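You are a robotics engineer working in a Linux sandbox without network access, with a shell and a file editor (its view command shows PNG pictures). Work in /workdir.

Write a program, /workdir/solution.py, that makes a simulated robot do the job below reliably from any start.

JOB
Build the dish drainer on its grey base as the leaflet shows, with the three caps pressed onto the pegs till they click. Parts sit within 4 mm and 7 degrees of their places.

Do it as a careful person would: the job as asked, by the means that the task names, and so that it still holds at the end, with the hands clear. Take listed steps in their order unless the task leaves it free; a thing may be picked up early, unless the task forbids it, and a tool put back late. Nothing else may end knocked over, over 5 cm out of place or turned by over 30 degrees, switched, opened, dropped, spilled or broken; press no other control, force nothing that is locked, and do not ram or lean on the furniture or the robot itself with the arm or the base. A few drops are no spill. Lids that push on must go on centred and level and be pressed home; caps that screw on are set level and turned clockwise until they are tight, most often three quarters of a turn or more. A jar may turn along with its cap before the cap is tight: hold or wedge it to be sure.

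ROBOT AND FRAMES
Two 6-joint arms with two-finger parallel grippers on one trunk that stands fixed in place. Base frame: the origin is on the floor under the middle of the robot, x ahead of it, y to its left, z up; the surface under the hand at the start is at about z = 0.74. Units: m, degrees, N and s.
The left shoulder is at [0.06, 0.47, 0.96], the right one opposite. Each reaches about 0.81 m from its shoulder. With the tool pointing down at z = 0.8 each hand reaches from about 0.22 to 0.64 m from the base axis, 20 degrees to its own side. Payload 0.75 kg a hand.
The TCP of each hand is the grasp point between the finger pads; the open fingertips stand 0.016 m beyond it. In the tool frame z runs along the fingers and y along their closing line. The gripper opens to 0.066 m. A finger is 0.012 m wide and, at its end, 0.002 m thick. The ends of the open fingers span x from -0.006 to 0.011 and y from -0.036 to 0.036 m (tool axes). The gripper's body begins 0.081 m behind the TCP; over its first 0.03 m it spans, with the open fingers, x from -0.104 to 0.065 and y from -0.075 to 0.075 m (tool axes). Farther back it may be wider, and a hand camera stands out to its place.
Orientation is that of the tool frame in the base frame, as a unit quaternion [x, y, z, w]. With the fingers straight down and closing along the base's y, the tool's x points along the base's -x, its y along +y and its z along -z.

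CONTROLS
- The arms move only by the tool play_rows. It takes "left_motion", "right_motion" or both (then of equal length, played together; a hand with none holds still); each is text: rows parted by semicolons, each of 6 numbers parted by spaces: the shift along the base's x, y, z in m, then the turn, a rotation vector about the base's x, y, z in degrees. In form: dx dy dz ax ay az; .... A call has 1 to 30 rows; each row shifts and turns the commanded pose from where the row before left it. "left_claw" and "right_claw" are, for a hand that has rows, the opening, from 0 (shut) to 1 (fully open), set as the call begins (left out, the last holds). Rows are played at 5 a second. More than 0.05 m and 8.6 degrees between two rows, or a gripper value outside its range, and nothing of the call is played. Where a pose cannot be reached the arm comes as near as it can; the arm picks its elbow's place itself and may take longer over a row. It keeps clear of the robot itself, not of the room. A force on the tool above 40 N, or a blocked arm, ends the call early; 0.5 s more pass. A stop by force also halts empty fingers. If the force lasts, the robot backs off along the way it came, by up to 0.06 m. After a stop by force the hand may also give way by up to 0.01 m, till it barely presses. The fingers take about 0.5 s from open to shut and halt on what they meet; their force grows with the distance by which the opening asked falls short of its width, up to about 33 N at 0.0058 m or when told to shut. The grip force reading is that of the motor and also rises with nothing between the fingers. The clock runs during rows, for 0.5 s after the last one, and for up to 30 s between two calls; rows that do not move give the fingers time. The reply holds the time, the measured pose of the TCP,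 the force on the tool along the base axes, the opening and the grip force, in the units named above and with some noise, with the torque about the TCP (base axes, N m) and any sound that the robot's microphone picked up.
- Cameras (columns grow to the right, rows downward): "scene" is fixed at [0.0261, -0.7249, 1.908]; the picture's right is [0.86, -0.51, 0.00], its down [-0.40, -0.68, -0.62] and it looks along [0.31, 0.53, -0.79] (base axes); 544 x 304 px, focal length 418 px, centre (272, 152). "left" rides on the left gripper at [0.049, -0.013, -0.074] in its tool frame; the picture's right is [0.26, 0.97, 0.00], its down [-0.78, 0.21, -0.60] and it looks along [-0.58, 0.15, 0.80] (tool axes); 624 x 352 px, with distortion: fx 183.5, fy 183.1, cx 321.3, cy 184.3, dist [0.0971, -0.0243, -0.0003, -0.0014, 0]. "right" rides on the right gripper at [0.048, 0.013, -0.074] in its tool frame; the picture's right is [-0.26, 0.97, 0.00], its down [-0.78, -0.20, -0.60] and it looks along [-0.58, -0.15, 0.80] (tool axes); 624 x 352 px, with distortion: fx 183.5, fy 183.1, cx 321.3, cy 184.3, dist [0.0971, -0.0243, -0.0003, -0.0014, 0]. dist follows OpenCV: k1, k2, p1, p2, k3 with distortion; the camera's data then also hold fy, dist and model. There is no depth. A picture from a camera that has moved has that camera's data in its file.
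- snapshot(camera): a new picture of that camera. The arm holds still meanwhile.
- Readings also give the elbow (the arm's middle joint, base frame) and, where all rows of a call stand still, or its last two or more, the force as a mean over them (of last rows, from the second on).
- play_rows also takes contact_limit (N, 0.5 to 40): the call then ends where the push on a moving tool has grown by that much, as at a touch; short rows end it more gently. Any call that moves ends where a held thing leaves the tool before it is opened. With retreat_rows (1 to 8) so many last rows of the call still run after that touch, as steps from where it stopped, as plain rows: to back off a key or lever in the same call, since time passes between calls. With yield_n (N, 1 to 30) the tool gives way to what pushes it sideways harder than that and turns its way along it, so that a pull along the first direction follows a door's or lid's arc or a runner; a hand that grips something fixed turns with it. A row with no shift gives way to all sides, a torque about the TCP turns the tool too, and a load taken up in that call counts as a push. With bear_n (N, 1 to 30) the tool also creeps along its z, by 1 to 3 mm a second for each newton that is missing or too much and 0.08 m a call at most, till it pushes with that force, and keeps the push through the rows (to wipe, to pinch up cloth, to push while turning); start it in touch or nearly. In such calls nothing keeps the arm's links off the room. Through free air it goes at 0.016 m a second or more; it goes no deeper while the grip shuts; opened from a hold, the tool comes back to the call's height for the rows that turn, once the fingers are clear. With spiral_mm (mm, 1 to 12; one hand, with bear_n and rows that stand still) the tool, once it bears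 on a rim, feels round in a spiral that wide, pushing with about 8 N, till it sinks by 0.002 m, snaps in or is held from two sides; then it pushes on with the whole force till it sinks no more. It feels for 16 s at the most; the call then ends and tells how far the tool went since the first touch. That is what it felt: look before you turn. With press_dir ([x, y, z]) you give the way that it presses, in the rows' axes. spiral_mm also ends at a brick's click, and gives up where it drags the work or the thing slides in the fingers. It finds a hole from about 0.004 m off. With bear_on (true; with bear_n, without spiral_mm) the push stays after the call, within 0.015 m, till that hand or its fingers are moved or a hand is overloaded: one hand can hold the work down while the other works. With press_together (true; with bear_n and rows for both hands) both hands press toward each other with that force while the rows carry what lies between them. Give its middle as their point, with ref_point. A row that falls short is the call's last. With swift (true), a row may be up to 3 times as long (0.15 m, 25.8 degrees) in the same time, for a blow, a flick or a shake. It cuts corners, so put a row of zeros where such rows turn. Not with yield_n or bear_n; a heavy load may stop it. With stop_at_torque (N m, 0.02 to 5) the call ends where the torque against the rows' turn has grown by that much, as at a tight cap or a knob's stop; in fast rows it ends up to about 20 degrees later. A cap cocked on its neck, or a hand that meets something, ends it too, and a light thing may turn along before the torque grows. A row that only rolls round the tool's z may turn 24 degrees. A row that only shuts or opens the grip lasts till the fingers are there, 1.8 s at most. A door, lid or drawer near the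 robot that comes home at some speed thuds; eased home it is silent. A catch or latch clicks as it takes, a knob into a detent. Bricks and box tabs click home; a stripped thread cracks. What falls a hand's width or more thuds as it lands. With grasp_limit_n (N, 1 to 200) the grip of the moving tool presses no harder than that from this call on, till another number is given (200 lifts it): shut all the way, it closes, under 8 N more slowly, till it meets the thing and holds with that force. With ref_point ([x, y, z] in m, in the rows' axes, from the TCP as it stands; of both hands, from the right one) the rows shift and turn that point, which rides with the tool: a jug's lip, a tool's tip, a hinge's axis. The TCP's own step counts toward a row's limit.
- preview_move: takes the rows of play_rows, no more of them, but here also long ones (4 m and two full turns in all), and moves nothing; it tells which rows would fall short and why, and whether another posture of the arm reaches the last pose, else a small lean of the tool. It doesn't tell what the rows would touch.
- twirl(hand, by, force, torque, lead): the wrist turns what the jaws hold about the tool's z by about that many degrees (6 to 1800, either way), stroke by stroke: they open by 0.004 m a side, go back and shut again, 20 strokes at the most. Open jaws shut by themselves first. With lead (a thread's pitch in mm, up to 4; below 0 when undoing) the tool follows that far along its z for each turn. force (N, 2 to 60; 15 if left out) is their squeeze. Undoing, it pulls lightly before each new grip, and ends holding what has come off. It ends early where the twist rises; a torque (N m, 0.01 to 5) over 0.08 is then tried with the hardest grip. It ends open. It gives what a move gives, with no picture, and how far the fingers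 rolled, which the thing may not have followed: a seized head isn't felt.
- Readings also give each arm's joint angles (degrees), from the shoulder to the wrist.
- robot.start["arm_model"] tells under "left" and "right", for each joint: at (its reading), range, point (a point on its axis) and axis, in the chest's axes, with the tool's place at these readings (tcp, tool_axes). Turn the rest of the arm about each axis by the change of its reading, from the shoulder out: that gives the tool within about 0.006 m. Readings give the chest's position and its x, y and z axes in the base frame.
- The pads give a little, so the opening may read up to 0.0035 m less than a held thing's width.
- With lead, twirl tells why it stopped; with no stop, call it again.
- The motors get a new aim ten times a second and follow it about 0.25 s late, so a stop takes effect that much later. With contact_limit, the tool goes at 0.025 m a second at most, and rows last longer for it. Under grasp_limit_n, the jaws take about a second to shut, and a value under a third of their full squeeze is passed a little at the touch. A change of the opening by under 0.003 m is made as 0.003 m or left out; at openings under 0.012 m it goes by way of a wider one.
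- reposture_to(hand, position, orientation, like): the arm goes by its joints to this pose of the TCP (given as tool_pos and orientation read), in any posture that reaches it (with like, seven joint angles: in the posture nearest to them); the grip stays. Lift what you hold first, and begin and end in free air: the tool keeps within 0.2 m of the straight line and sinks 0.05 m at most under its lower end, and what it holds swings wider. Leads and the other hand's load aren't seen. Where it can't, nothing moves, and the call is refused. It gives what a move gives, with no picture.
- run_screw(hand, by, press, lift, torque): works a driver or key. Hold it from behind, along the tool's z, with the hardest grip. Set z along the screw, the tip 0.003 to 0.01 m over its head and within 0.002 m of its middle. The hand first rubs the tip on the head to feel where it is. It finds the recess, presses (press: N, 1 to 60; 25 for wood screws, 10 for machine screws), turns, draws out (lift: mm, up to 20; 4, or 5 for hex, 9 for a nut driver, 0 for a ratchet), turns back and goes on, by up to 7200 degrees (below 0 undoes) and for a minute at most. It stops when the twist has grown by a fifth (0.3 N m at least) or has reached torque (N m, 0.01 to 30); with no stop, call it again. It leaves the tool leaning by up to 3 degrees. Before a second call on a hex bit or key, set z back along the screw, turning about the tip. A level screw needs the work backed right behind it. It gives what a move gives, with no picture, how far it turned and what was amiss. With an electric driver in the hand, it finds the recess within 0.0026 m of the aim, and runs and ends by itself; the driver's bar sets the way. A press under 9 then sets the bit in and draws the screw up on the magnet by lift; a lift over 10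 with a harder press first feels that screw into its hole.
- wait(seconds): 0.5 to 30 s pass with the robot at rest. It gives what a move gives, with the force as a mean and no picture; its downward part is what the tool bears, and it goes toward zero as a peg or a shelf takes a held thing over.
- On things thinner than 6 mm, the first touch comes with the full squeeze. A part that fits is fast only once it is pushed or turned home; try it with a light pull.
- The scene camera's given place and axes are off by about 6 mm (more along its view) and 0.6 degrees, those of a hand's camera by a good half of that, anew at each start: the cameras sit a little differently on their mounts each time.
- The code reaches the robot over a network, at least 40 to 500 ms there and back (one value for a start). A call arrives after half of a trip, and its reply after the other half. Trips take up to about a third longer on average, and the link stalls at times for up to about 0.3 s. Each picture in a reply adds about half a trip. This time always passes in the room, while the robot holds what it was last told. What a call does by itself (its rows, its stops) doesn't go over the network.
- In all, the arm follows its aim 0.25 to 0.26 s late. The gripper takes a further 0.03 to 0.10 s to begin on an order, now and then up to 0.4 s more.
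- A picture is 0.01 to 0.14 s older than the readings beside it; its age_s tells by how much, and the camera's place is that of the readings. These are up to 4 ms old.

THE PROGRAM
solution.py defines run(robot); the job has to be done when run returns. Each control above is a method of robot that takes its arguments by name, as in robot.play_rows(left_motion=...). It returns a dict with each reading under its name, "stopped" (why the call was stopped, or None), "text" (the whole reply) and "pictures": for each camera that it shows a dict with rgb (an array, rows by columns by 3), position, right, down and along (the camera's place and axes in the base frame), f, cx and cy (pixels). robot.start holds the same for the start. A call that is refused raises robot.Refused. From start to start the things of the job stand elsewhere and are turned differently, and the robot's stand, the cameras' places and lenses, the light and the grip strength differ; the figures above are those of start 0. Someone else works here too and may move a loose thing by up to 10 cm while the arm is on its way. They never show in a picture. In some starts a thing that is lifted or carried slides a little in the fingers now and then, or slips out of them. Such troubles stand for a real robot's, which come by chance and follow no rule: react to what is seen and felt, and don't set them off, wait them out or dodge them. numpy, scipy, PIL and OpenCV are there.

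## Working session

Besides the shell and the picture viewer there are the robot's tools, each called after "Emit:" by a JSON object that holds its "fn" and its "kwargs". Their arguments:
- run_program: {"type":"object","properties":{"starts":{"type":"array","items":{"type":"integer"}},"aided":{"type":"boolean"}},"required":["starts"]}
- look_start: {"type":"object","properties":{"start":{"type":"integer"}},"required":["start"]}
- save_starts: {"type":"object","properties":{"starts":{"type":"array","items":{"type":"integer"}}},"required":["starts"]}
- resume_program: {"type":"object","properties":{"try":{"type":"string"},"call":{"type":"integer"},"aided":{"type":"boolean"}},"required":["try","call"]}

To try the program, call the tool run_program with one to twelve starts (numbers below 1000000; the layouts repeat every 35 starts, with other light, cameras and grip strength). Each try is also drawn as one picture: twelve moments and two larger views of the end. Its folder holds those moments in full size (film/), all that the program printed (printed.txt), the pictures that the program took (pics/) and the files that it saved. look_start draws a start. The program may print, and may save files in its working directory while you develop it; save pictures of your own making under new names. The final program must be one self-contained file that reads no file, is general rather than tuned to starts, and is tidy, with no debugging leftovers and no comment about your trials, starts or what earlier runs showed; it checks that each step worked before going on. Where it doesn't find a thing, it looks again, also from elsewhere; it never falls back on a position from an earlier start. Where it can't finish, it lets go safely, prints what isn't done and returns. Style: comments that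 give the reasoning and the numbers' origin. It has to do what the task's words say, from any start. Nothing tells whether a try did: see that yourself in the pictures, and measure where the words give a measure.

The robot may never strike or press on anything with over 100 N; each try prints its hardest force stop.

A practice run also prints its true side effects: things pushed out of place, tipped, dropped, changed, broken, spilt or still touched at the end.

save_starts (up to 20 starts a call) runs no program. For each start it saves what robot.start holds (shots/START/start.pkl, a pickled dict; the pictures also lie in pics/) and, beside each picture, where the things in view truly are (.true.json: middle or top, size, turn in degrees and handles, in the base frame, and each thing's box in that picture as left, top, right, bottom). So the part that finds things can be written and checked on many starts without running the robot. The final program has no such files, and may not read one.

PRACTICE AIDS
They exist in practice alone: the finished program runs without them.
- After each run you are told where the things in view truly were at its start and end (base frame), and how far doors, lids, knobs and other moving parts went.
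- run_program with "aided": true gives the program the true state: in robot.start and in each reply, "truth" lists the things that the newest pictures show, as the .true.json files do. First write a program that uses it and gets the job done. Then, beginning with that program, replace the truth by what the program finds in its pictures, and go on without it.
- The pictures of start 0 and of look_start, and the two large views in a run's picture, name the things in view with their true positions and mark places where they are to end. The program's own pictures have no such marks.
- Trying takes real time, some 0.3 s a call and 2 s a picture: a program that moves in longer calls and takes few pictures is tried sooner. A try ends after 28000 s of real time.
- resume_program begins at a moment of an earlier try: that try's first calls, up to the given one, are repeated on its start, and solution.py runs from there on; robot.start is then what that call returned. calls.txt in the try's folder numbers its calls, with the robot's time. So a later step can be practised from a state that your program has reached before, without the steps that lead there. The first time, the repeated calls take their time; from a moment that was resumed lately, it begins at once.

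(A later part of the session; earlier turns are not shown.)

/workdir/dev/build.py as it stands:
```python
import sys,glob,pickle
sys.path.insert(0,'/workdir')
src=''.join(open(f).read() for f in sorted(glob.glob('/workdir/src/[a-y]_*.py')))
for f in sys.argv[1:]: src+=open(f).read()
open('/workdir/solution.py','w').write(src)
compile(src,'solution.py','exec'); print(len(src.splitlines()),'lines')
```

```bash
cd /workdir; cat src/k_moves.py
```

```text
# ----------------------------------------------------------------------------
# Choosing the next move
# ----------------------------------------------------------------------------
RELAY = 5.0     # the cost of putting a part down for the other hand or for another grasp
HOPELESS = 300.0


def filling(shape, T):
    """Points all through the box round a part, 15 mm apart at most."""
    axes = [np.linspace(a, b, 2 + int((b - a) / 0.015)) for a, b in zip(np.maximum(shape.low, (-1, -1, 0)), shape.high)]
    return apply(T, list(itertools.product(*axes)))


def distance_to(shape, T, points):
    """How far the points lie outside the box round a part."""
    local = apply(inv(T), points)
    return np.linalg.norm(np.maximum(np.maximum(shape.low - local, local - shape.high), 0), axis=-1)


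def free_spots(scene, body, keep_clear=(), lying=None):
    """Places on the table with room for the fingers, for the part upright or in the pose 'lying'.
    For a bearer also the tray's floor between the pockets."""
    kind, (low, high) = body.handling, scene.table
    long = kind.shape.high[0] > 0.05
    rest, cell, yaws = (np.eye(4), 0.03 if long else 0.02, 6 if long else 1) if lying is None else (lying, 0.06, 12)
    grid = Plane(low, high, cell).xy.reshape(-1, 2)
    taken = [(other.shape, other.world()) for other in scene.bodies + scene.scenery if other is not body and other.parent is None]
    spots = []
    for yaw in np.arange(yaws) * 30 * DEG:
        points = filling(kind.shape, flat(0, 0, yaw, TABLE_Z) @ rest)
        points = points[points[:, 2] < TABLE_Z + 3 * MM] + np.c_[grid, np.zeros(len(grid))][:, None]
        margin = -0.03 if long else 0.012       # a bar's end may stand over the edge
        free = ((points[..., :2] > low + (margin, 0)) & (points[..., :2] < high)).all((1, 2)) & (grid[:, 0] > low[0] + 0.025)
        for shape, T in taken + list(keep_clear):
            free[free] = distance_to(shape, T, points[free]).min(1, initial=1) > 0.02
        spots += [Spot(kind, flat(x, y, yaw, TABLE_Z) @ rest) for x, y in grid[free]]
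    if kind is KINDS["bearer"] and not keep_clear:
        spots += [Spot(kind, flat(x, 0, 90 * DEG, 0.006), scene.tray) for x in np.linspace(-0.07, 0.07, 8)]
    return spots


def stops(scene, body):
    """Where a part can be left for a while. A cap would stay on a peg for good, and a hoop stands only in holes."""
    holes = [] if body.kind in ("cap", "cup") else [spot for spot in scene.spots(body.kind) if spot.body is None]
    lying = [] if body.handling.rest is None else free_spots(scene, body, lying=body.handling.rest)
    return lying if body.handling.brink is not None else holes + ([] if body.kind == "hoop" else free_spots(scene, body)) + lying


def toll(spot):
    """A hole is hard to hit, and a peg that stands on the table falls over easily."""
    return RELAY * (2 if spot.entry else 3 if spot.kind.name == "peg" else 1)


def site_of(scene, body, spot=None, obstacles=None, margin=USUAL):
    """Where the body is, or would be in the spot."""
    return Site(scene.hands.values(), body.handling, body.world() if spot is None else spot.goal(), obstacles,
                spot is not None and spot.entry, margin=margin)


def rough_cost(start, end):
    return (start.cost.min(1) + end.cost.min(1) + start.kind.cost).min()


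def best_route(scene, bodies, seat, margin):
    """The cheapest way of one of these parts into the seat, straight or by way of other spots.
    Returns the cost, the part and the legs, each as arm, grasp and spot."""
    best, seats = (HOPELESS, None, []), scene.seats[seat.kind.name]
    ends = {body: [site_of(scene, body, spot, obstacles, margin) for spot in (None, seat)]
            for body in bodies for obstacles in [scene.obstacles(body)]}
    for relayed in (False, True):
        for body in sorted(bodies, key=lambda body: rough_cost(*ends[body])):
            # A part taken from another seat leaves that to be filled again.
            start, end = ends[body]
            extra, spots = 3 * RELAY * (scene.spot_of(body) in seats), []
            if relayed:
                if extra or best[0] < RELAY + start.best_hold()[0] + end.best_hold()[0]:
                    continue
                spots = [spot for spot in stops(scene, body) if spot is not seat]
            relays = [site_of(scene, body, spot, start.obstacles, margin) for spot in spots]
            cost, legs = best_legs(start, end, relays, [toll(spot) for spot in spots], best[0] - extra - 0.5 * relayed)
            if legs:
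                best = (cost + extra, body, [(arm, G, seat if i is None else spots[i]) for arm, G, i in legs])
    return best


def righting(scene, body, margin):
    """The legs that stand a fallen part up, or topple a bar. It may first have to be turned or brought nearer as it lies."""
    kind, obstacles, spots = body.handling, scene.obstacles(body), stops(scene, body)
    lying = [spot for spot in spots if spot.T[2, 2] < 0.9]
    goals = [spot for spot in spots if spot not in lying] if kind.brink is None else free_spots(scene, body, lying=kind.brink)
    start, *relays = (site_of(scene, body, spot, obstacles, margin) for spot in [None] + lying)
    ends, least = [(site_of(scene, body, spot, obstacles, margin), spot) for spot in goals], start.best_hold()[0]
    best = (HOPELESS, [])
    for end, goal in sorted(ends, key=lambda one: min(rough_cost(start, one[0]), least + RELAY + one[0].cost.min()))[:150]:
        extra = toll(goal) + 5 * np.linalg.norm(goal.goal()[:3, 3] - body.place())
        cost, legs = best_legs(start, end, relays, [2 * RELAY] * len(relays), best[0] - extra - 0.5)
        if legs:
            best = (cost + extra, [(arm, G, goal if i is None else lying[i]) for arm, G, i in legs])
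    log("righting", body.kind, "%.0f" % best[0], len(best[1]), len(goals), len(lying))  #dev
    return best[1]


def next_route(scene, name):
    """The hardest seat comes first, while the hand has most room and the others can serve as relays."""
    seats, parts = scene.seats[name], scene.parts[name]
    loose = [body for body in parts if scene.spot_of(body) not in seats]
    starts = [site_of(scene, body) for body in loose]

    def hardness(seat):
        end = site_of(scene, loose[0], seat)
        return min(min(rough_cost(start, end) for start in starts), 50) + end.cost.min()

    order = sorted(seats, key=hardness, reverse=True)
    for margin, (i, seat) in itertools.product((USUAL, LENIENT), enumerate(order)):
        if seat.body is None:
            easier = [other.body for other in order[i + 1:] if other.body is not None and name != "cap"]
            cost, body, legs = best_route(scene, loose + easier, seat, margin)
            if legs:
                return cost + 8 * RELAY * (margin == LENIENT), body, legs
    return HOPELESS, None, []


def build_cost(scene, starts, T):
    """Roughly what the whole job costs with the tray at T, if nothing is in the hands' way."""
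    total = 0.0
    for name, seats in STEPS:
        kind = KINDS[name]
        ends = [Site(scene.hands.values(), kind, T @ seat, seated=True) for seat in seats]
        direct = np.array([[rough_cost(start, end) for end in ends] for start in starts[name]])
        alone = [np.array([(site.cost.min(1) + kind.cost).min() for site in sites]) for sites in (starts[name], ends)]
        relayed = alone[0][:, None] + alone[1] + RELAY * (3.5 if name in HOLDER_SLOTS else 1.8)
        cost = np.minimum(np.minimum(direct, relayed), HOPELESS)
        total += cost[linear_sum_assignment(cost)].sum()
    return total


def swept(scene, way):
    """The tray's poses along a straight way."""
    return [(scene.tray.shape, shift(*way * s) @ scene.tray.T) for s in np.linspace(0, 1, 2 + int(np.linalg.norm(way) / 0.02))[1:]]


def in_the_way(scene, way):
    """The things that the tray would come within 12 mm of, unless it is that near them already and stays so."""
    things = []
    for body in scene.bodies:
        if body.parent is None and body is not scene.tray and np.linalg.norm(body.place() - scene.tray.place()) < 0.5:
            points = filling(body.shape, body.T)
            now = distance_to(scene.tray.shape, scene.tray.T, points).min()
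            if min(distance_to(shape, T, points).min() for shape, T in swept(scene, way)) < min(now - 0.001, 0.012):
                things.append(body)
    return things


def obstacles_later(scene, body, way):
    """The things on the table, and the drainer as it will stand when this body's turn comes."""
    T, before = shift(*way) @ scene.tray.T, list(scene.seats)[:list(scene.seats).index(body.kind)]
    return Obstacles([(scene.tray.shape, T)] + [(SHAPES[name], T @ seat.T) for name in before for seat in scene.seats[name]]
                     + [(one.shape, one.world()) for one in scene.bodies + scene.scenery
                        if one not in (body, scene.tray) and one.kind not in before])


def to_put_aside(scene, way):
    """What is in the tray's way, and what the drainer would hem in."""
    things = in_the_way(scene, way)
    for body in scene.parts["cap"] + scene.parts["cup"]:
        if body not in things and body.parent is None and np.linalg.norm(body.place() - scene.tray.place() - way) < 0.3:
            now, later = (site_of(scene, body, None, obstacles).best_hold()[0]
                          for obstacles in (scene.obstacles(body), obstacles_later(scene, body, way)))
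            if later > now + RELAY:
                things.append(body)
    return things


def best_aside(scene, body, way):
    """The cost and the leg that takes the body out of the tray's way, to where it can be taken up again."""
    kind, later = KINDS[body.kind], obstacles_later(scene, body, way)
    start = site_of(scene, body, None, scene.obstacles(body))
    ends = [Site(start.arms, kind, shift(*way) @ scene.tray.T @ seat.T, later, True) for seat in scene.seats[body.kind]]
    spots, both = free_spots(scene, body, swept(scene, way)), Obstacles(start.obstacles.bodies + later.bodies)
    relays = [site_of(scene, body, spot, both) for spot in spots]
    cost, legs = best_legs(start, min(ends, key=lambda end: end.cost.min()), relays, [RELAY] * len(spots), HOPELESS, 2) if spots else (0, [])
    return (cost, (*legs[0][:2], spots[legs[0][2]])) if legs else (HOPELESS, None)


def best_tow(scene, way):
    """The tray follows straight if its rim is pulled where the way from its middle crosses it, but for
    the corners and the pockets. Returns cost, arm and grasp."""
    tray, half = scene.tray, scene.tray.shape.high[:2] - 0.0015
    ahead = way[:2] @ tray.T[:2, :2]
    point = ahead / np.abs(ahead / half).max()
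    on_end = abs(point[0]) / half[0] > abs(point[1]) / half[1]
    point[int(on_end)] = np.clip(point[int(on_end)], -0.08, 0.08)
    grasps = np.array([pose(pointing(90 * on_end + yaw, tilt), (*point, 0.027)) for yaw in (0, 180) for tilt in (0, 10, 20, 30, 38)])
    obstacles, best = scene.obstacles(tray), (HOPELESS, None, None)
    for arm in scene.hands.values():
        for G, cost in zip(grasps, sum(strain(arm, T @ grasps) for T in (tray.T, shift(*way) @ tray.T)) / 2):
            poses = [shift(*way * s) @ tray.T @ G for s in (0, 0.33, 0.67, 1)]
            if cost < best[0] and obstacles.clearance(poses + [backed_off(arm, poses[i], 0.05) for i in (0, 3)], 0.02) > 0.004:
                best = (cost, arm, G)
    return best


def rehearse(scene, way, turn, limit):
    """Goes through the whole job in thought and returns its cost."""
    with scene.imagined():
        total = 0.0
        if turn:
            scene.turn_round(scene.tray)
        for body in to_put_aside(scene, way):
            cost, leg = best_aside(scene, body, way)
            if leg is None:
                return np.inf
            total += cost / 2
            scene.imagine(body, leg[2])
        if way.any():
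            total += best_tow(scene, way)[0]
            scene.tray.T = shift(*way) @ scene.tray.T
        while total < limit and (to_do := scene.unfilled()):
            cost, body, legs = next_route(scene, to_do[0])
            log("  think", to_do[0], "%.0f" % cost, *[leg[0].name[0] for leg in legs])  #dev
            if not legs:
                return total + HOPELESS * len(to_do)
            total += cost
            scene.imagine(body, legs[-1][2])
        return total


def plan_tray(scene):
    """Both arms are short for this table. Returns how far the tray is best pulled, and whether the drainer
    is best built in it turned round: the tray's ends are alike, but the leaflet has the peg rail at the back."""
    tray = scene.tray
    starts = {name: [site_of(scene, body) for body in scene.parts[name]] for name in KINDS}
    front = filling(tray.shape, tray.T)[:, 0].min()
    room, options = front - scene.edge, []
    pulls = np.unique(np.r_[np.linspace(0, max(room, 0), 5), np.maximum(room + np.array([0.02, 0.038, 0.055]), 0)])
    for dx, dy in itertools.product(pulls, np.linspace(-0.1, 0.1, 9)):
        way = np.array([-dx, dy, 0])
        things = in_the_way(scene, way)
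        for turn in (0, np.pi)[:1 if scene.riders(tray) else 2]:
            T = shift(*way) @ tray.T @ flat(0, 0, turn)
            # The tray may stand over the table's edge as far as nothing that is pushed home tips it. The stand begins at 0.17.
            steady = all((T @ seat)[0, 3] > scene.edge + (0.015 if name == "cap" else -0.015) for name, seats in STEPS for seat in seats)
            if scene.holder not in things and (not way.any() or steady and T[0, 3] > scene.edge + 0.07 and front - dx > 0.18):
                effort = 4 * way.any() + 30 * np.linalg.norm(way) + 700 * max(dx - room, 0) + 80 * (T[0, 1] < -0.5)
                options.append((effort + 2 * RELAY * len(things) + build_cost(scene, starts, T), effort, way, turn))
    best = (np.inf, np.zeros(3), 0)
    for tried, (least, effort, way, turn) in enumerate(sorted(options, key=lambda option: option[0])):
        if least > best[0] - RELAY or tried > (5 if best[0] < HOPELESS else 15):
            break
        cost = effort + rehearse(scene, way, turn, best[0] - effort)
        log(" rehearsed %.0f %.0f" % (least, cost), way.round(3), turn)  #dev
        best = min(best, (cost, way, turn), key=lambda option: option[0])
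    log("tray plan %.0f" % best[0], best[1].round(3), best[2], "room %.3f" % room)  #dev
    return best[1:]


def best_stop(scene, arm, body):
    """Where a part that is still held after some trouble goes best: into a seat, else somewhere to be taken anew."""
    seats = [seat for seat in scene.seats[body.kind] if seat.body is None and seat in scene.spots(body.kind)]
    obstacles, best, options = scene.obstacles(body), (np.inf, None), []
    for spot, margin in itertools.product(seats + [spot for spot in stops(scene, body) if spot not in seats], (USUAL, LENIENT)):
        site = Site([arm], spot.kind, spot.goal(), obstacles, spot.entry, inv(body.T)[None], margin)
        site.cost += ((spot not in seats) * toll(spot) + 8 * RELAY * (margin == LENIENT)
                      + 5 * np.linalg.norm(spot.goal()[:3, 3] - body.place()))
        options.append((site, spot))
    for site, spot in sorted(options, key=lambda option: option[0].cost.min()):
        if site.cost.min() < best[0]:
            best = min(best, (site.best_hold()[0], spot), key=lambda option: option[0])
    return best[1]
```

```bash
cd /workdir; cat tmp/h2.py | head -40; cd tmp; export OMP_NUM_THREADS=1; python3 h2.py 2>&1 | tail -20
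```

```text
import re,glob,sys,collections,pickle,numpy as np
from scipy.spatial.transform import Rotation
rows=[]
for f in sorted(glob.glob(sys.argv[1] if len(sys.argv)>1 else '/workdir/runs/03[2-9]_*/log.txt')):
    cur=None
    try: L={l[0]:l[3] for l in pickle.load(open(f.replace('log.txt','log.pkl'),'rb'))}
    except Exception: continue
    for l in open(f):
        m=re.match(r'(\d+) PLACE (\w+) (hoop rail|peg rail|\w+) \[(.*?)\] reach (\S+) lean (\d+) q456 (\S+) (\S+) (\S+)',l)
        if m:
            cur=dict(f=f.split('/')[3],hand=m[2],n=int(m[1]),kind=m[3],reach=float(m[5]),tries=0,sd=None,last=None); rows.append(cur)
        m=re.match(r'(\d+)   plunge (\[.*?\]) (\S+) (\d) \[(.*?)\] F .* sd \[(.*?)\]',l)
        if m and cur and int(m[1]) in L:
            if m[2]!=cur['last']: cur['tries']+=1; cur['last']=m[2]
            if cur['sd'] is None:
                cur['sd']=max(map(float,m[6].split())); R=Rotation.from_quat(L[int(m[1])][cur['hand']+'_orientation']).as_matrix()
                hx=np.cross(R[:,1],[0,0,1.]); hx/=np.linalg.norm(hx); hx*=np.sign(hx@R[:,0]); cur['tilt']=np.degrees(np.arcsin(-R[:,2]@hx)); cur['roll']=np.degrees(np.arcsin(R[2,1]))
r=[x for x in rows if x['kind']=='hoop' and x['tries']]
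for lo,hi in ((-50,-36),(-36,-27),(-27,-17),(-17,-6),(-6,6),(6,17),(17,27),(27,36),(36,50)):
    s=[x for x in r if lo<=x['tilt']<hi]
    if s: print(lo,hi,len(s),sorted(collections.Counter(x['tries'] for x in s).items()),'sd',sorted(x['sd'] for x in s))
-50 -36 1 [(1, 1)] sd [4.1]
-6 6 6 [(1, 6)] sd [0.4, 0.4, 0.4, 0.5, 0.5, 0.5]
6 17 82 [(1, 66), (2, 13), (4, 1), (9, 2)] sd [0.2, 0.2, 0.2, 0.2, 0.2, 0.2, 0.2, 0.3, 0.3, 0.3, 0.3, 0.3, 0.3, 0.3, 0.3, 0.3, 0.3, 0.3, 0.3, 0.3, 0.3, 0.3, 0.3, 0.3, 0.3, 0.3, 0.3, 0.3, 0.3, 0.3, 0.3, 0.3, 0.3, 0.3, 0.3, 0.3, 0.3, 0.3, 0.3, 0.3, 0.3, 0.3, 0.3, 0.3, 0.3, 0.3, 0.3, 0.3, 0.4, 0.4, 0.4, 0.4, 0.4, 0.4, 0.4, 0.4, 0.4, 0.4, 0.4, 0.4, 0.4, 0.4, 0.4, 0.4, 0.4, 0.4, 0.4, 0.5, 0.5, 0.5, 0.5, 0.5, 0.6, 0.6, 0.6, 0.6, 0.6, 0.7, 0.7, 0.7, 0.7, 0.8]
17 27 46 [(1, 32), (2, 8), (4, 2), (7, 1), (9, 3)] sd [0.2, 0.2, 0.2, 0.2, 0.2, 0.2, 0.2, 0.3, 0.3, 0.3, 0.3, 0.3, 0.3, 0.3, 0.3, 0.3, 0.3, 0.3, 0.3, 0.3, 0.3, 0.4, 0.4, 0.4, 0.4, 0.5, 0.5, 0.6, 0.7, 0.7, 0.8, 0.9, 0.9, 1.0, 1.0, 1.0, 1.0, 1.0, 1.0, 1.0, 1.0, 1.1, 1.1, 1.2, 1.3, 1.6]
27 36 13 [(1, 10), (2, 1), (4, 2)] sd [0.2, 0.3, 0.3, 0.4, 0.7, 0.9, 0.9, 0.9, 1.0, 1.0, 1.1, 1.1, 1.4]
36 50 1 [(1, 1)] sd [0.8]
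```

```bash
cd /workdir/tmp; export OMP_NUM_THREADS=1; cat >> h2.py <<'EOF'
print()
for lo,hi in ((0,5),(5,14),(14,23),(23,31),(31,50)):
    s=[x for x in r if lo<=abs(x['roll'])<hi]
    if s: print('roll',lo,hi,len(s),sorted(collections.Counter(x['tries'] for x in s).items()))
for lo,hi in ((0,.45),(.45,.5),(.5,.53),(.53,.55),(.55,.6)):
    s=[x for x in r if lo<=abs(x['reach'])<hi]
    if s: print('reach',lo,hi,len(s),sorted(collections.Counter(x['tries'] for x in s).items()))
for x in r:
    if x['tries']>=4: print(x['f'],x['n'],x['hand'],x['reach'],x['tries'],x['sd'],'tilt %.0f roll %.0f'%(x['tilt'],x['roll']))
EOF
python3 h2.py 2>&1 | tail -26
```

```text
6 17 82 [(1, 66), (2, 13), (4, 1), (9, 2)] sd [0.2, 0.2, 0.2, 0.2, 0.2, 0.2, 0.2, 0.3, 0.3, 0.3, 0.3, 0.3, 0.3, 0.3, 0.3, 0.3, 0.3, 0.3, 0.3, 0.3, 0.3, 0.3, 0.3, 0.3, 0.3, 0.3, 0.3, 0.3, 0.3, 0.3, 0.3, 0.3, 0.3, 0.3, 0.3, 0.3, 0.3, 0.3, 0.3, 0.3, 0.3, 0.3, 0.3, 0.3, 0.3, 0.3, 0.3, 0.3, 0.4, 0.4, 0.4, 0.4, 0.4, 0.4, 0.4, 0.4, 0.4, 0.4, 0.4, 0.4, 0.4, 0.4, 0.4, 0.4, 0.4, 0.4, 0.4, 0.5, 0.5, 0.5, 0.5, 0.5, 0.6, 0.6, 0.6, 0.6, 0.6, 0.7, 0.7, 0.7, 0.7, 0.8]
17 27 46 [(1, 32), (2, 8), (4, 2), (7, 1), (9, 3)] sd [0.2, 0.2, 0.2, 0.2, 0.2, 0.2, 0.2, 0.3, 0.3, 0.3, 0.3, 0.3, 0.3, 0.3, 0.3, 0.3, 0.3, 0.3, 0.3, 0.3, 0.3, 0.4, 0.4, 0.4, 0.4, 0.5, 0.5, 0.6, 0.7, 0.7, 0.8, 0.9, 0.9, 1.0, 1.0, 1.0, 1.0, 1.0, 1.0, 1.0, 1.0, 1.1, 1.1, 1.2, 1.3, 1.6]
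27 36 13 [(1, 10), (2, 1), (4, 2)] sd [0.2, 0.3, 0.3, 0.4, 0.7, 0.9, 0.9, 0.9, 1.0, 1.0, 1.1, 1.1, 1.4]
36 50 1 [(1, 1)] sd [0.8]

roll 0 5 15 [(1, 12), (2, 2), (4, 1)]
roll 5 14 32 [(1, 25), (2, 7)]
roll 14 23 38 [(1, 30), (2, 5), (4, 2), (9, 1)]
roll 23 31 37 [(1, 29), (2, 6), (4, 1), (9, 1)]
roll 31 50 26 [(1, 19), (2, 2), (4, 1), (7, 1), (9, 3)]
reach 0 0.45 19 [(1, 18), (2, 1)]
reach 0.45 0.5 27 [(1, 20), (2, 5), (4, 2)]
reach 0.5 0.53 35 [(1, 27), (2, 5), (4, 1), (7, 1), (9, 1)]
reach 0.53 0.55 23 [(1, 21), (2, 2)]
reach 0.55 0.6 45 [(1, 30), (2, 9), (4, 2), (9, 4)]
033_start49 372 right 0.579 4 1.0 tilt 32 roll -28
033_start52 298 right 0.519 4 1.0 tilt 22 roll -21
033_start71 282 right 0.563 9 1.0 tilt 19 roll -22
036_start58 525 right 0.499 4 0.2 tilt 24 roll 23
036_start61 364 right 0.554 9 0.7 tilt 21 roll -29
036_start61 491 right 0.521 9 1.0 tilt 23 roll -37
036_start61 631 right 0.527 7 1.6 tilt 24 roll -40
036_start61 735 right 0.569 4 1.1 tilt 28 roll -0
037_start106 350 right 0.562 9 0.7 tilt 10 roll -39
037_start106 479 right 0.492 4 0.8 tilt 11 roll -43
037_start85 448 right 0.552 9 0.4 tilt 12 roll 36
```

```bash
cd /workdir; awk '$1>=448 && $1<=530' runs/037_start85/log.txt | cut -c1-260 | head -60
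```

```text
448    see [0.1 0.2 -0.] hoop [-0.2 -0.1 -0.2 -0.2 0. -0.] 5/0.77 c1.00 T(9 6 -0 y0.8 t-1) tray T(5 3 0 y0.7 t0)
448 PLACE right hoop [0.423 0.095 0.768] reach 0.552 lean 39 q456 18 34 42
452    see [-0.4 0.4 -0.1] hoop [-0.2 -0.4 0.1 -0.3 -0. -0.2] 18/0.82 c0.99 T(6 3 -0 y0.6 t-0) tray T(5 3 0 y0.7 t0)
454    see [-0.1 -0. 0.2] hoop [-0.3 -0.2 0.1 -0.1 0.1 0.1] 20/0.76 c0.99 T(6 4 -0 y0.4 t0) tray T(5 3 0 y0.7 t0)
454   show [0.018 -0.013 0.] 0.26 0.43
457    see [-0.2 0.3 0.2] hoop [-0. -0. 0. -0. -0. 0.] 16/0.88 c0.99 T(5 4 -0 y1.0 t0) tray T(5 3 0 y0.7 t0)
469   plunge [1.1 -0.1 20.2] 1.1 3 [0.2 0.8 15.6] F [-3.9 -4.9 4.4] sd [0.4 0.4 0.4 0.3] 
472    see [0.1 0.1 -0.] hoop [-0.3 -0.1 0.1 -0.1 0. 0.] 19/0.86 c0.99 T(6 4 1 y0.0 t0) tray T(5 3 0 y0.7 t0)
474    see [0.1 0. 0.3] hoop [-0.3 -0.4 0.1 -0.2 0.1 0.1] 21/0.85 c0.99 T(5 4 -0 y0.8 t-1) tray T(5 3 0 y0.7 t0)
474   show [0.018 -0.013 0.] 0.27 0.31
477    see [0.1 -0.2 -0.] hoop [-0. 0. 0. 0. -0. 0.] 17/0.89 c0.99 T(5 4 0 y0.5 t0) tray T(5 3 0 y0.7 t0)
480   plunge [-0.5 0.1 19.8] 0.6 0 [-0.5 0.5 16.] F [-4.7 -3.7 5.8] sd [0.2 0.3 0.2 0.3] 
483    see [-0. 0.1 -0.1] hoop [-0.1 -0.2 0.1 -0.1 0.1 0.1] 19/0.83 c0.99 T(6 4 1 y0.8 t0) tray T(6 3 0 y0.7 t0)
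485    see [0.1 0.1 0.2] hoop [-0. -0.1 0. -0.1 -0. 0.] 18/0.88 c0.99 T(6 4 0 y0.9 t-1) tray T(6 3 0 y0.8 t0)
485   show [0.018 -0.013 0.] 0.26 0.30
488    see [-0. -0. -0.2] hoop [-0. 0. 0. 0. 0. 0.] 17/0.91 c0.99 T(6 4 0 y0.3 t0) tray T(6 3 0 y0.8 t0)
491   plunge [0. -0.2 18.7] 0.5 0 [-0. 0.6 16.3] F [1. -0.8 6.3] sd [0.2 0.2 0.2 0.3] 
494    see [0.1 0.1 0.1] hoop [-0.3 -0.6 0. -0.4 0.2 0.] 17/0.81 c0.99 T(6 4 1 y0.1 t-0) tray T(6 3 0 y0.8 t0)
496    see [0.2 0.1 0.3] hoop [-0.2 -0.3 0. -0.2 0.1 0.1] 22/0.84 c0.99 T(6 4 0 y0.9 t0) tray T(6 3 0 y0.8 t0)
496   show [0.018 -0.013 0.] 0.27 0.31
499    see [-0.2 -0.2 0.2] hoop [-0. -0. -0. -0. 0. -0.] 17/0.78 c0.99 T(5 3 -0 y0.2 t0) tray T(6 3 0 y0.8 t0)
508   plunge [0.3 1.1 20.4] 0.7 2 [1.6 2.2 17.6] F [1.5 3. 5.1] sd [0.2 0.2 0.2 0.3] 
511    see [0. 0.2 -0.] hoop [-0.3 -0. 0. 0. 0.2 0.2] 17/0.80 c0.99 T(5 4 0 y0.3 t0) tray T(6 3 0 y0.8 t0)
513    see [0.1 0.1 0.3] hoop [-0.1 -0.3 0. -0.2 0.1 0.] 20/0.93 c0.99 T(6 3 1 y0.1 t0) tray T(6 3 0 y0.8 t0)
513   show [0.018 -0.013 0.] 0.26 0.30
516    see [-0.2 0. -0.1] hoop [-0. 0. 0. 0. 0. -0.] 15/0.83 c0.99 T(6 4 -0 y0.1 t0) tray T(6 3 0 y0.8 t0)
519   plunge [-0.6 0.3 21.2] 0.7 0 [-0.2 0.8 16.6] F [0.4 -0.3 5.5] sd [0.2 0.3 0.2 0.3] 
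522    see [0. 0. -0.] hoop [0.1 -0.3 0. -0.2 -0.1 -0.] 18/0.80 c0.99 T(5 4 0 y0.8 t-1) tray T(6 3 0 y0.8 t0)
524    see [0.1 -0.1 0.3] hoop [-0.1 -0.1 0. -0.1 0. 0.1] 20/0.89 c0.99 T(6 4 -0 y0.8 t0) tray T(6 3 0 y0.8 t0)
524   show [0.018 -0.013 0.] 0.25 0.31
527    see [0.2 0.3 -0.] hoop [-0. -0. 0. -0. 0. -0.] 16/0.84 c0.99 T(6 4 0 y0.9 t0) tray T(6 3 0 y0.8 t0)
530   plunge [1.1 -0.1 19.9] 0.4 0 [2.5 1.5 17.8] F [1.9 1.8 6.] sd [0.2 0.3 0.2 0.2] 
```

```bash
cd /workdir; cat dev/harness.py | head -120
```

```text
# ---- development harness ----
import pickle, os, time, io, traceback
np.set_printoptions(suppress=True, linewidth=200, precision=3)
U = np.r_[[1000] * 3, [1 / DEG] * 3]
LOG, DEV = [], dict(robot=None, files=False)
def log(*a):
    r = DEV['robot']; LOG.append(('%d ' % r.n if r else '') + ' '.join(' '.join(str(v).split()) if isinstance(v, np.ndarray) else str(v) for v in a).replace('[ ', '[').replace(' ]', ']'))
    if DEV['files']: open('log.txt', 'a').write(LOG[-1] + '\n')
class Rec:
    def __init__(s, robot, n=0):
        s.r, s.start, s.Refused, s.n, s.log, s.truth, s.last = robot, robot.start, robot.Refused, n, [], [], {}
    def __getattr__(s, name):
        def call(**kw):
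            r = getattr(s.r, name)(**kw); s.n += 1; s.last = r
            if r.get('truth') and name == 'snapshot': s.truth = r['truth']
            s.log.append((s.n, name, kw, {k: v for k, v in r.items() if k != 'pictures'}))
            more = [l for l in r['text'].split('\n') if not l.startswith(('left_', 'right_', 'chest', 't:')) and 'joints allow' not in l]
            if more and name != 'snapshot': log('  !!', ' | '.join(more)[:300])
            return r
        return call
def shared():
    d = {k: v for k, v in globals().items() if isinstance(v, type) and v.__module__ == Job.__module__}
    d.update({'S' + k: v for k, v in SHAPES.items()}); d.update({'K' + k: v for k, v in KINDS.items()}); d.update({'F' + str(k): v for k, v in FALLEN.items()}); d['robot'] = DEV['robot']
    return d
def dumps(job):
    ids = {id(v): k for k, v in shared().items()}; f = io.BytesIO(); p = pickle.Pickler(f); p.persistent_id = lambda o: ids.get(id(o))
    job.scene.outlines = []; p.dump(job); return f.getvalue()
def loads(b):
    u = pickle.Unpickler(io.BytesIO(b)); u.persistent_load = shared().__getitem__; return u.load()
def upgrade(job):
    for a in job.arms.values(): a.__dict__.setdefault('whites', []); a.__dict__.setdefault('failed', []); a.__dict__.setdefault('hold', None)
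    job.scene.__dict__.setdefault('margin', 0.0015); job.__dict__.setdefault('sweeps', 1); job.__dict__.setdefault('tray_set', True)
    for b in job.scene.index: b.__dict__.setdefault('doubts', 0); b.__dict__.setdefault('handling', KINDS.get(b.kind)); b.__dict__.setdefault('quality', 2.0)
    job.scene.__dict__.setdefault('scenery', [])
    for b in job.scene.scenery: b.__dict__.setdefault('handling', None)
    job.scene.__dict__.setdefault('reachable', (AREA.xy[..., 0] > job.scene.edge) & (FROM_SHOULDERS.min(0) < 0.8))
def checkpoint(job, name):
    job.mark = name
    if DEV['files']:
        open('ck%04d.pkl' % DEV['robot'].n, 'wb').write(dumps(job)); pickle.dump(DEV['robot'].log, open('log.pkl', 'wb'))
    log('CK', name, 't', DEV['robot'].last.get('t'))
def describe(arm, T):
    q = inverse(arm.name, T) / DEG
    return 'reach %.3f lean %.0f q456 %.0f %.0f %.0f' % (np.linalg.norm(wrist_of(arm.name, T)), np.arccos(np.clip(-T[2, 2], -1, 1)) / DEG, *q[3:])
def relative_spread(w, arm, body, spot):
    pts = [(-.038, 0, 0), (.038, 0, 0)] if body.kind == 'hoop' else [(0, 0, 0)]
    def f(): w.pose_hands(); return (apply(body.world(), pts) - apply(spot.goal(), pts))[:, :2].ravel()
    saved, f0 = w.save(), f(); nodes = [body, arm.slack, arm.offsets, arm.base, w.tray] + [s.body for s in spot.supports if s.body]; J = np.zeros((len(f0), len(w.P)))
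    for n in nodes:
        for i in range(6):
            T = n.T; n.T = n.moved(T, np.eye(6)[i] * 1e-5); J[:, w.block(n).start + i] = (f() - f0) * 1e5; n.T = T
    w.pose_hands(); return (np.sqrt(np.diag(J @ w.P @ J.T)) * 1000).round(1)
def DRAW(o, k=2):
    im = cv2.resize(o.picture.rgb.astype(np.uint8)[..., ::-1], None, fx=k, fy=k, interpolation=cv2.INTER_CUBIC)
    for uv, e, st in zip(o.uv, o.residual(), o.strength):
        cv2.circle(im, tuple(np.rint(((uv + .5) * k - .5) * 16).astype(int)), 10, (255, 0, 255) if st < .15 else (0, 255, 0) if abs(e) < .9 else (0, 0, 255), -1, cv2.LINE_AA, 4)
    return im
MIDDLE = dict(tray=10, bearer=13, hoop=49, peg=55, cap=9, cup=44.5, holder=12); MIDDLE['hoop rail'] = 14; MIDDLE['peg rail'] = 21.5
def versus(b):
    X = b.world(); c = apply(X, (0, 0, MIDDLE[b.kind] * MM)); ts = [t for t in DEV['robot'].truth if TKIND.get(t['name'], t['name']) == b.kind]
    if not ts: return ''
    t = min(ts, key=lambda t: np.linalg.norm(c - t['centre'])); d = (c - t['centre']) * 1000
    return ' T(%.0f %.0f %.0f y%.1f t%.0f)' % (*d, wrap(yaw_of(X) / DEG - t['yaw'], 90) * (b.kind not in ('peg', 'cap', 'cup')), np.arccos(np.clip(X[2, 2], -1, 1)) / DEG - t['tilt'])
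def note_view(job, arm, picture, saved, fits, colours, odd, needed):
    w = job.scene
    if DEV['files']: cv2.imwrite('v%04d.jpg' % getattr(picture, 'n', DEV['robot'].n), DRAW(w.outlines[0]) if w.outlines else picture.rgb[..., ::-1].astype(np.uint8), [1, 85])
    after, T1 = w.save(), arm.camera.world(); w.restore(saved); T0 = arm.camera.world(); w.restore(after); needed = [b for b in needed if b in saved[0]]
    log('   see', (untwist(inv(T0) @ T1) * U).round(1)[:3], *['%s %s %d/%.2f c%.2f' % (b.kind, ' '.join(str((untwist(inv(saved[0][b][0]) @ b.T) * U).round(1)).split()), *fits.get(b, (0, 0)), colours.get(b, (0, 0))[1]) + versus(b) for b in needed], 'tray' + versus(w.tray),
        *['ODD %s %d/%.2f c%d/%.2f' % (b.kind, *fits[b], *colours[b]) for b in odd])
TKIND = {'drainer base': 'tray', 'notched bearer': 'bearer', 'plate hoop': 'hoop', 'glass peg': 'peg', 'cutlery cup': 'cup', 'peg cap': 'cap', 'hoop holder': 'holder'}
def judge(truth):
    B = [(k, flat(*t['centre'][:2], (t['yaw'] + (90 if k in ('bearer', 'hoop') else 0)) * DEG, t['centre'][2] - MIDDLE.get(k, 0) * MM)) for t in truth for k in [TKIND.get(t['name'], t['name'])]]
    tray = [T for k, T in B if k == 'tray']
    if not tray: return 'no truth'
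    res = []
    for turn in (0, np.pi):
        out = []
        for k, T in B:
            if k in KINDS:
                e = min(((untwist(inv(tray[0] @ flat(0, 0, turn) @ S) @ T)[:3] * 1000) for S in dict(STEPS)[k]), key=np.linalg.norm); out.append((k, np.linalg.norm(e)))
        res.append(out)
    out = min(res, key=lambda o: sum(min(e, 20) for _, e in o))
    return 'JUDGE %s ' % ('ok' if max(e for _, e in out) < 3.5 else 'BAD') + ' '.join('%s%s%.1f' % (k[0], k[-1], e) for k, e in out)
def dev_run(robot):
    t = time.process_time(); DEV['files'] = True; pickle.dump(robot.start, open('start.pkl', 'wb'))
    r = DEV['robot'] = Rec(robot); resume = robot.start.get('t', 0) > 0
    try:
        if resume:
            f = open('/workdir/dev/resume.txt').read().strip(); r.n = int(f[-8:-4]); job = loads(open('/workdir/runs/' + f, 'rb').read()); upgrade(job); job.resume()
        else: Job(r).run()
    except Exception:
        log(traceback.format_exc()); print(traceback.format_exc()[-300:])
    pickle.dump(r.log, open('log.pkl', 'wb')); r.snapshot(camera='scene')
    log(judge(r.truth), 'calls', r.n, 't', r.log[-2][3].get('t'), 'cpu %.0f' % (time.process_time() - t)); print(LOG[-1])
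```

```bash
cd /workdir/runs; for d in 03[2-9]_*; do s=${d#*start}; echo "$((s%35)) $d $(tail -1 $d/log.txt | cut -c1-20) $(grep -c TROUBLE $d/log.txt) $(tail -1 $d/log.txt | grep -o 'calls.*')"; done | sort -n; cat ../tmp/p2a.txt ../tmp/p2b.txt | cut -c1-170
```

```text
0 032_start35 1009 JUDGE BAD br0.7 7 calls 1009 t None cpu 158
1 032_start36 229 JUDGE BAD br0.9  0 calls 229 t 328.1 cpu 45
1 033_start71 804 JUDGE BAD br0.0  5 calls 804 t None cpu 132
1 037_start106 961 JUDGE ok br0.9 b 1 calls 961 t 1164.7 cpu 138
2 032_start37 1760 JUDGE BAD br0.7 24 calls 1760 t 1896.2 cpu 226
3 032_start38 1281 JUDGE ok br0.7  5 calls 1281 t 1426.4 cpu 140
4 032_start39 518 JUDGE BAD br0.2  4 calls 518 t None cpu 73
4 039_start4 127 JUDGE BAD br278. 0 calls 127 t 202.6 cpu 40
5 032_start40 1599 JUDGE BAD br27. 23 calls 1599 t None cpu 170
6 032_start41 2533 JUDGE BAD br0.1 23 calls 2533 t 2780.4 cpu 240
7 032_start42 916 JUDGE BAD br1.5  1 calls 916 t 1279.2 cpu 108
8 032_start43 173 JUDGE BAD br1.7  0 calls 173 t 248.7 cpu 41
8 033_start78 639 JUDGE BAD br0.7  1 calls 639 t None cpu 111
8 034_start43 105 JUDGE BAD br346. 0 calls 105 t 199.5 cpu 31
9 032_start44 3036 JUDGE BAD br0.0 25 calls 3036 t None cpu 272
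9 039_start9 216 JUDGE BAD br252. 0 calls 216 t None cpu 90
10 032_start45 472 JUDGE BAD br1.4  3 calls 472 t 569.7 cpu 75
11 032_start46 171 JUDGE BAD br0.9  0 calls 171 t 243.4 cpu 40
11 033_start81 645 JUDGE BAD br0.3  0 calls 645 t None cpu 102
12 033_start47 560 JUDGE BAD br0.2  0 calls 560 t None cpu 102
12 039_start12 340 JUDGE BAD br298. 3 calls 340 t None cpu 115
13 033_start48 309 JUDGE BAD br0.4  3 calls 309 t None cpu 70
14 033_start49 712 JUDGE BAD br1.4  2 calls 712 t None cpu 115
15 033_start50 737 JUDGE BAD br0.6  1 calls 737 t None cpu 128
15 037_start85 1207 JUDGE ok br0.8  1 calls 1207 t 1690.9 cpu 203
16 033_start51 663 JUDGE BAD br1.7  2 calls 663 t None cpu 109
17 033_start52 851 JUDGE BAD br0.6  5 calls 851 t None cpu 188
17 037_start87 806 JUDGE ok br0.6 b 0 calls 806 t 1252.0 cpu 142
18 033_start53 133 JUDGE BAD br444. 1 calls 133 t None cpu 46
18 037_start88 392 JUDGE BAD br2.0  30 calls 392 t 518.1 cpu 97
19 033_start54 772 JUDGE BAD br0.6  0 calls 772 t None cpu 119
20 033_start55 654 JUDGE BAD br1.5  2 calls 654 t None cpu 117
21 036_start56 326 JUDGE BAD br1.0  2 calls 326 t 491.6 cpu 136
21 037_start91 752 JUDGE ok br1.4 b 0 calls 752 t 1151.1 cpu 138
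22 036_start57 749 JUDGE ok br0.9 b 0 calls 749 t 1028.6 cpu 136
23 036_start58 1027 JUDGE ok br1.0  0 calls 1027 t 1289.2 cpu 205
23 037_start93 752 JUDGE BAD br1.5  0 calls 752 t 1050.2 cpu 179
24 036_start59 825 JUDGE ok br1.1 b 0 calls 825 t 986.5 cpu 154
25 036_start60 1012 JUDGE ok br1.6  0 calls 1012 t 1255.9 cpu 155
26 036_start61 1122 JUDGE ok br0.8  2 calls 1122 t 1216.0 cpu 157
27 036_start62 625 JUDGE BAD br0.3  9 calls 625 t 1086.5 cpu 168
27 037_start97 514 JUDGE BAD br0.2  16 calls 514 t 788.1 cpu 120
27 038_start97 375 JUDGE BAD br0.8  1 calls 375 t 609.4 cpu 42
28 036_start63 716 JUDGE ok br0.8 b 0 calls 716 t 826.6 cpu 128
29 036_start64 825 JUDGE ok br1.0 b 0 calls 825 t 1081.4 cpu 171
30 036_start65 920 JUDGE ok br0.6 b 0 calls 920 t 1198.1 cpu 177
31 036_start66 845 JUDGE BAD br0.1  0 calls 845 t 1140.0 cpu 148
31 037_start101 820 JUDGE ok br0.2 b 0 calls 820 t 926.8 cpu 121
32 036_start67 817 JUDGE ok br0.3 b 3 calls 817 t 943.8 cpu 124
33 037_start103 979 JUDGE ok br0.2 b 1 calls 979 t 1111.9 cpu 242
34 035_start69 50 JUDGE BAD br245.6 0 calls 50 t None cpu 27
34 037_start104 717 JUDGE ok br0.6 b 0 calls 717 t 887.3 cpu 146
0 102 [-0.129 -0.025 0.] 0 room 0.129 (1) aside cap [0.55 0.54] aside cap [0.55 0.5 ] tow 0 T[0.39 0.07] -89 | br:5L 0L hl:1L 0L pl:2L hp:10R 6R 3R 1R 1R pg:14L 12R 7R cp
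2 65 [-0.027 -0.025 0.] 0 room 0.053 (6) tow 1 T[ 0.37 -0.03] -93 | br:8LR 0L hl:2L 3L pl:7L hp:3R 1R 0R 0R 0R pg:7R 3R 2R cp:9R 7R 6R cp:0R 14+5s
1 140 [-0.112 -0.075 0.] 0 room 0.057 (5) aside cup [ 0.36 -0.27] tow 1 T[0.43 0.01] 180 | br:8L 1L hl:2L 1L pl:13LL hp:13R 9R 5R 3R 2R pg:3R 1R 1R cp:5R 4R 18R cp:0R 16+
3 56 [-0. 0. 0.] 0 room 0.034 (5) T[ 0.36 -0.02] -93 | br:8LR 0L hl:2L 1L pl:6L hp:3R 1R 0R 0R 0R pg:7R 3R 2R cp:9R 6R 7R cp:0R 18+4s
5 106 [-0.072 0. 0.] 0 room 0.072 (1) aside cap [ 0.56 -0.54] aside cap [ 0.54 -0.58] tow 0 T[ 0.44 -0.06] -93 | br:12LR 1L hl:6L 2L pl:18LL hp:3R 1R 0R 0R 0R pg:10R 5R 3
7 107 [-0.14 -0.05 0.] 0 room 0.120 (3) aside cup [ 0.5  -0.51] tow 1 T[ 0.42 -0.06] -92 | br:11LR 1L hl:6L 3L pl:16LL hp:3R 1R 1R 2R 3R pg:7R 4R 2R cp:10R 7R 5R cp:0R 15
```

```bash
cd /workdir; while pgrep -f p2.py >/dev/null; do sleep 5; done; cat tmp/p2a.txt tmp/p2b.txt | sort -n | awk '{printf "%s:%s ", $1, $2}'; echo; grep -c "" tmp/p2a.txt tmp/p2b.txt; grep -il "error\|Trace" tmp/p2?.txt
```

```text
0:102 1:140 2:65 3:56 4:81 5:106 6:118 7:107 8:82 9:91 10:123 11:82 12:55 13:75 14:102 15:248 16:71 17:82 18:140 19:116 20:93 21:74 22:58 23:206 24:92 25:167 26:78 27:91 28:65 29:93 30:173 31:100 32:76 33:181 34:100 
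tmp/p2a.txt:18
tmp/p2b.txt:17
```

```bash
cd /workdir; export OMP_NUM_THREADS=1; python3 dev/build.py dev/harness.py dev/main.py; tail -5 solution.py; python3 -c "import solution"
```

```text
2905 lines
    except Exception:
        log(traceback.format_exc()); print(traceback.format_exc()[-300:])
    pickle.dump(r.log, open('log.pkl', 'wb')); r.snapshot(camera='scene')
    log(judge(r.truth), 'calls', r.n, 't', r.log[-2][3].get('t'), 'cpu %.0f' % (time.process_time() - t)); print(LOG[-1])
def run(robot): dev_run(robot)
```

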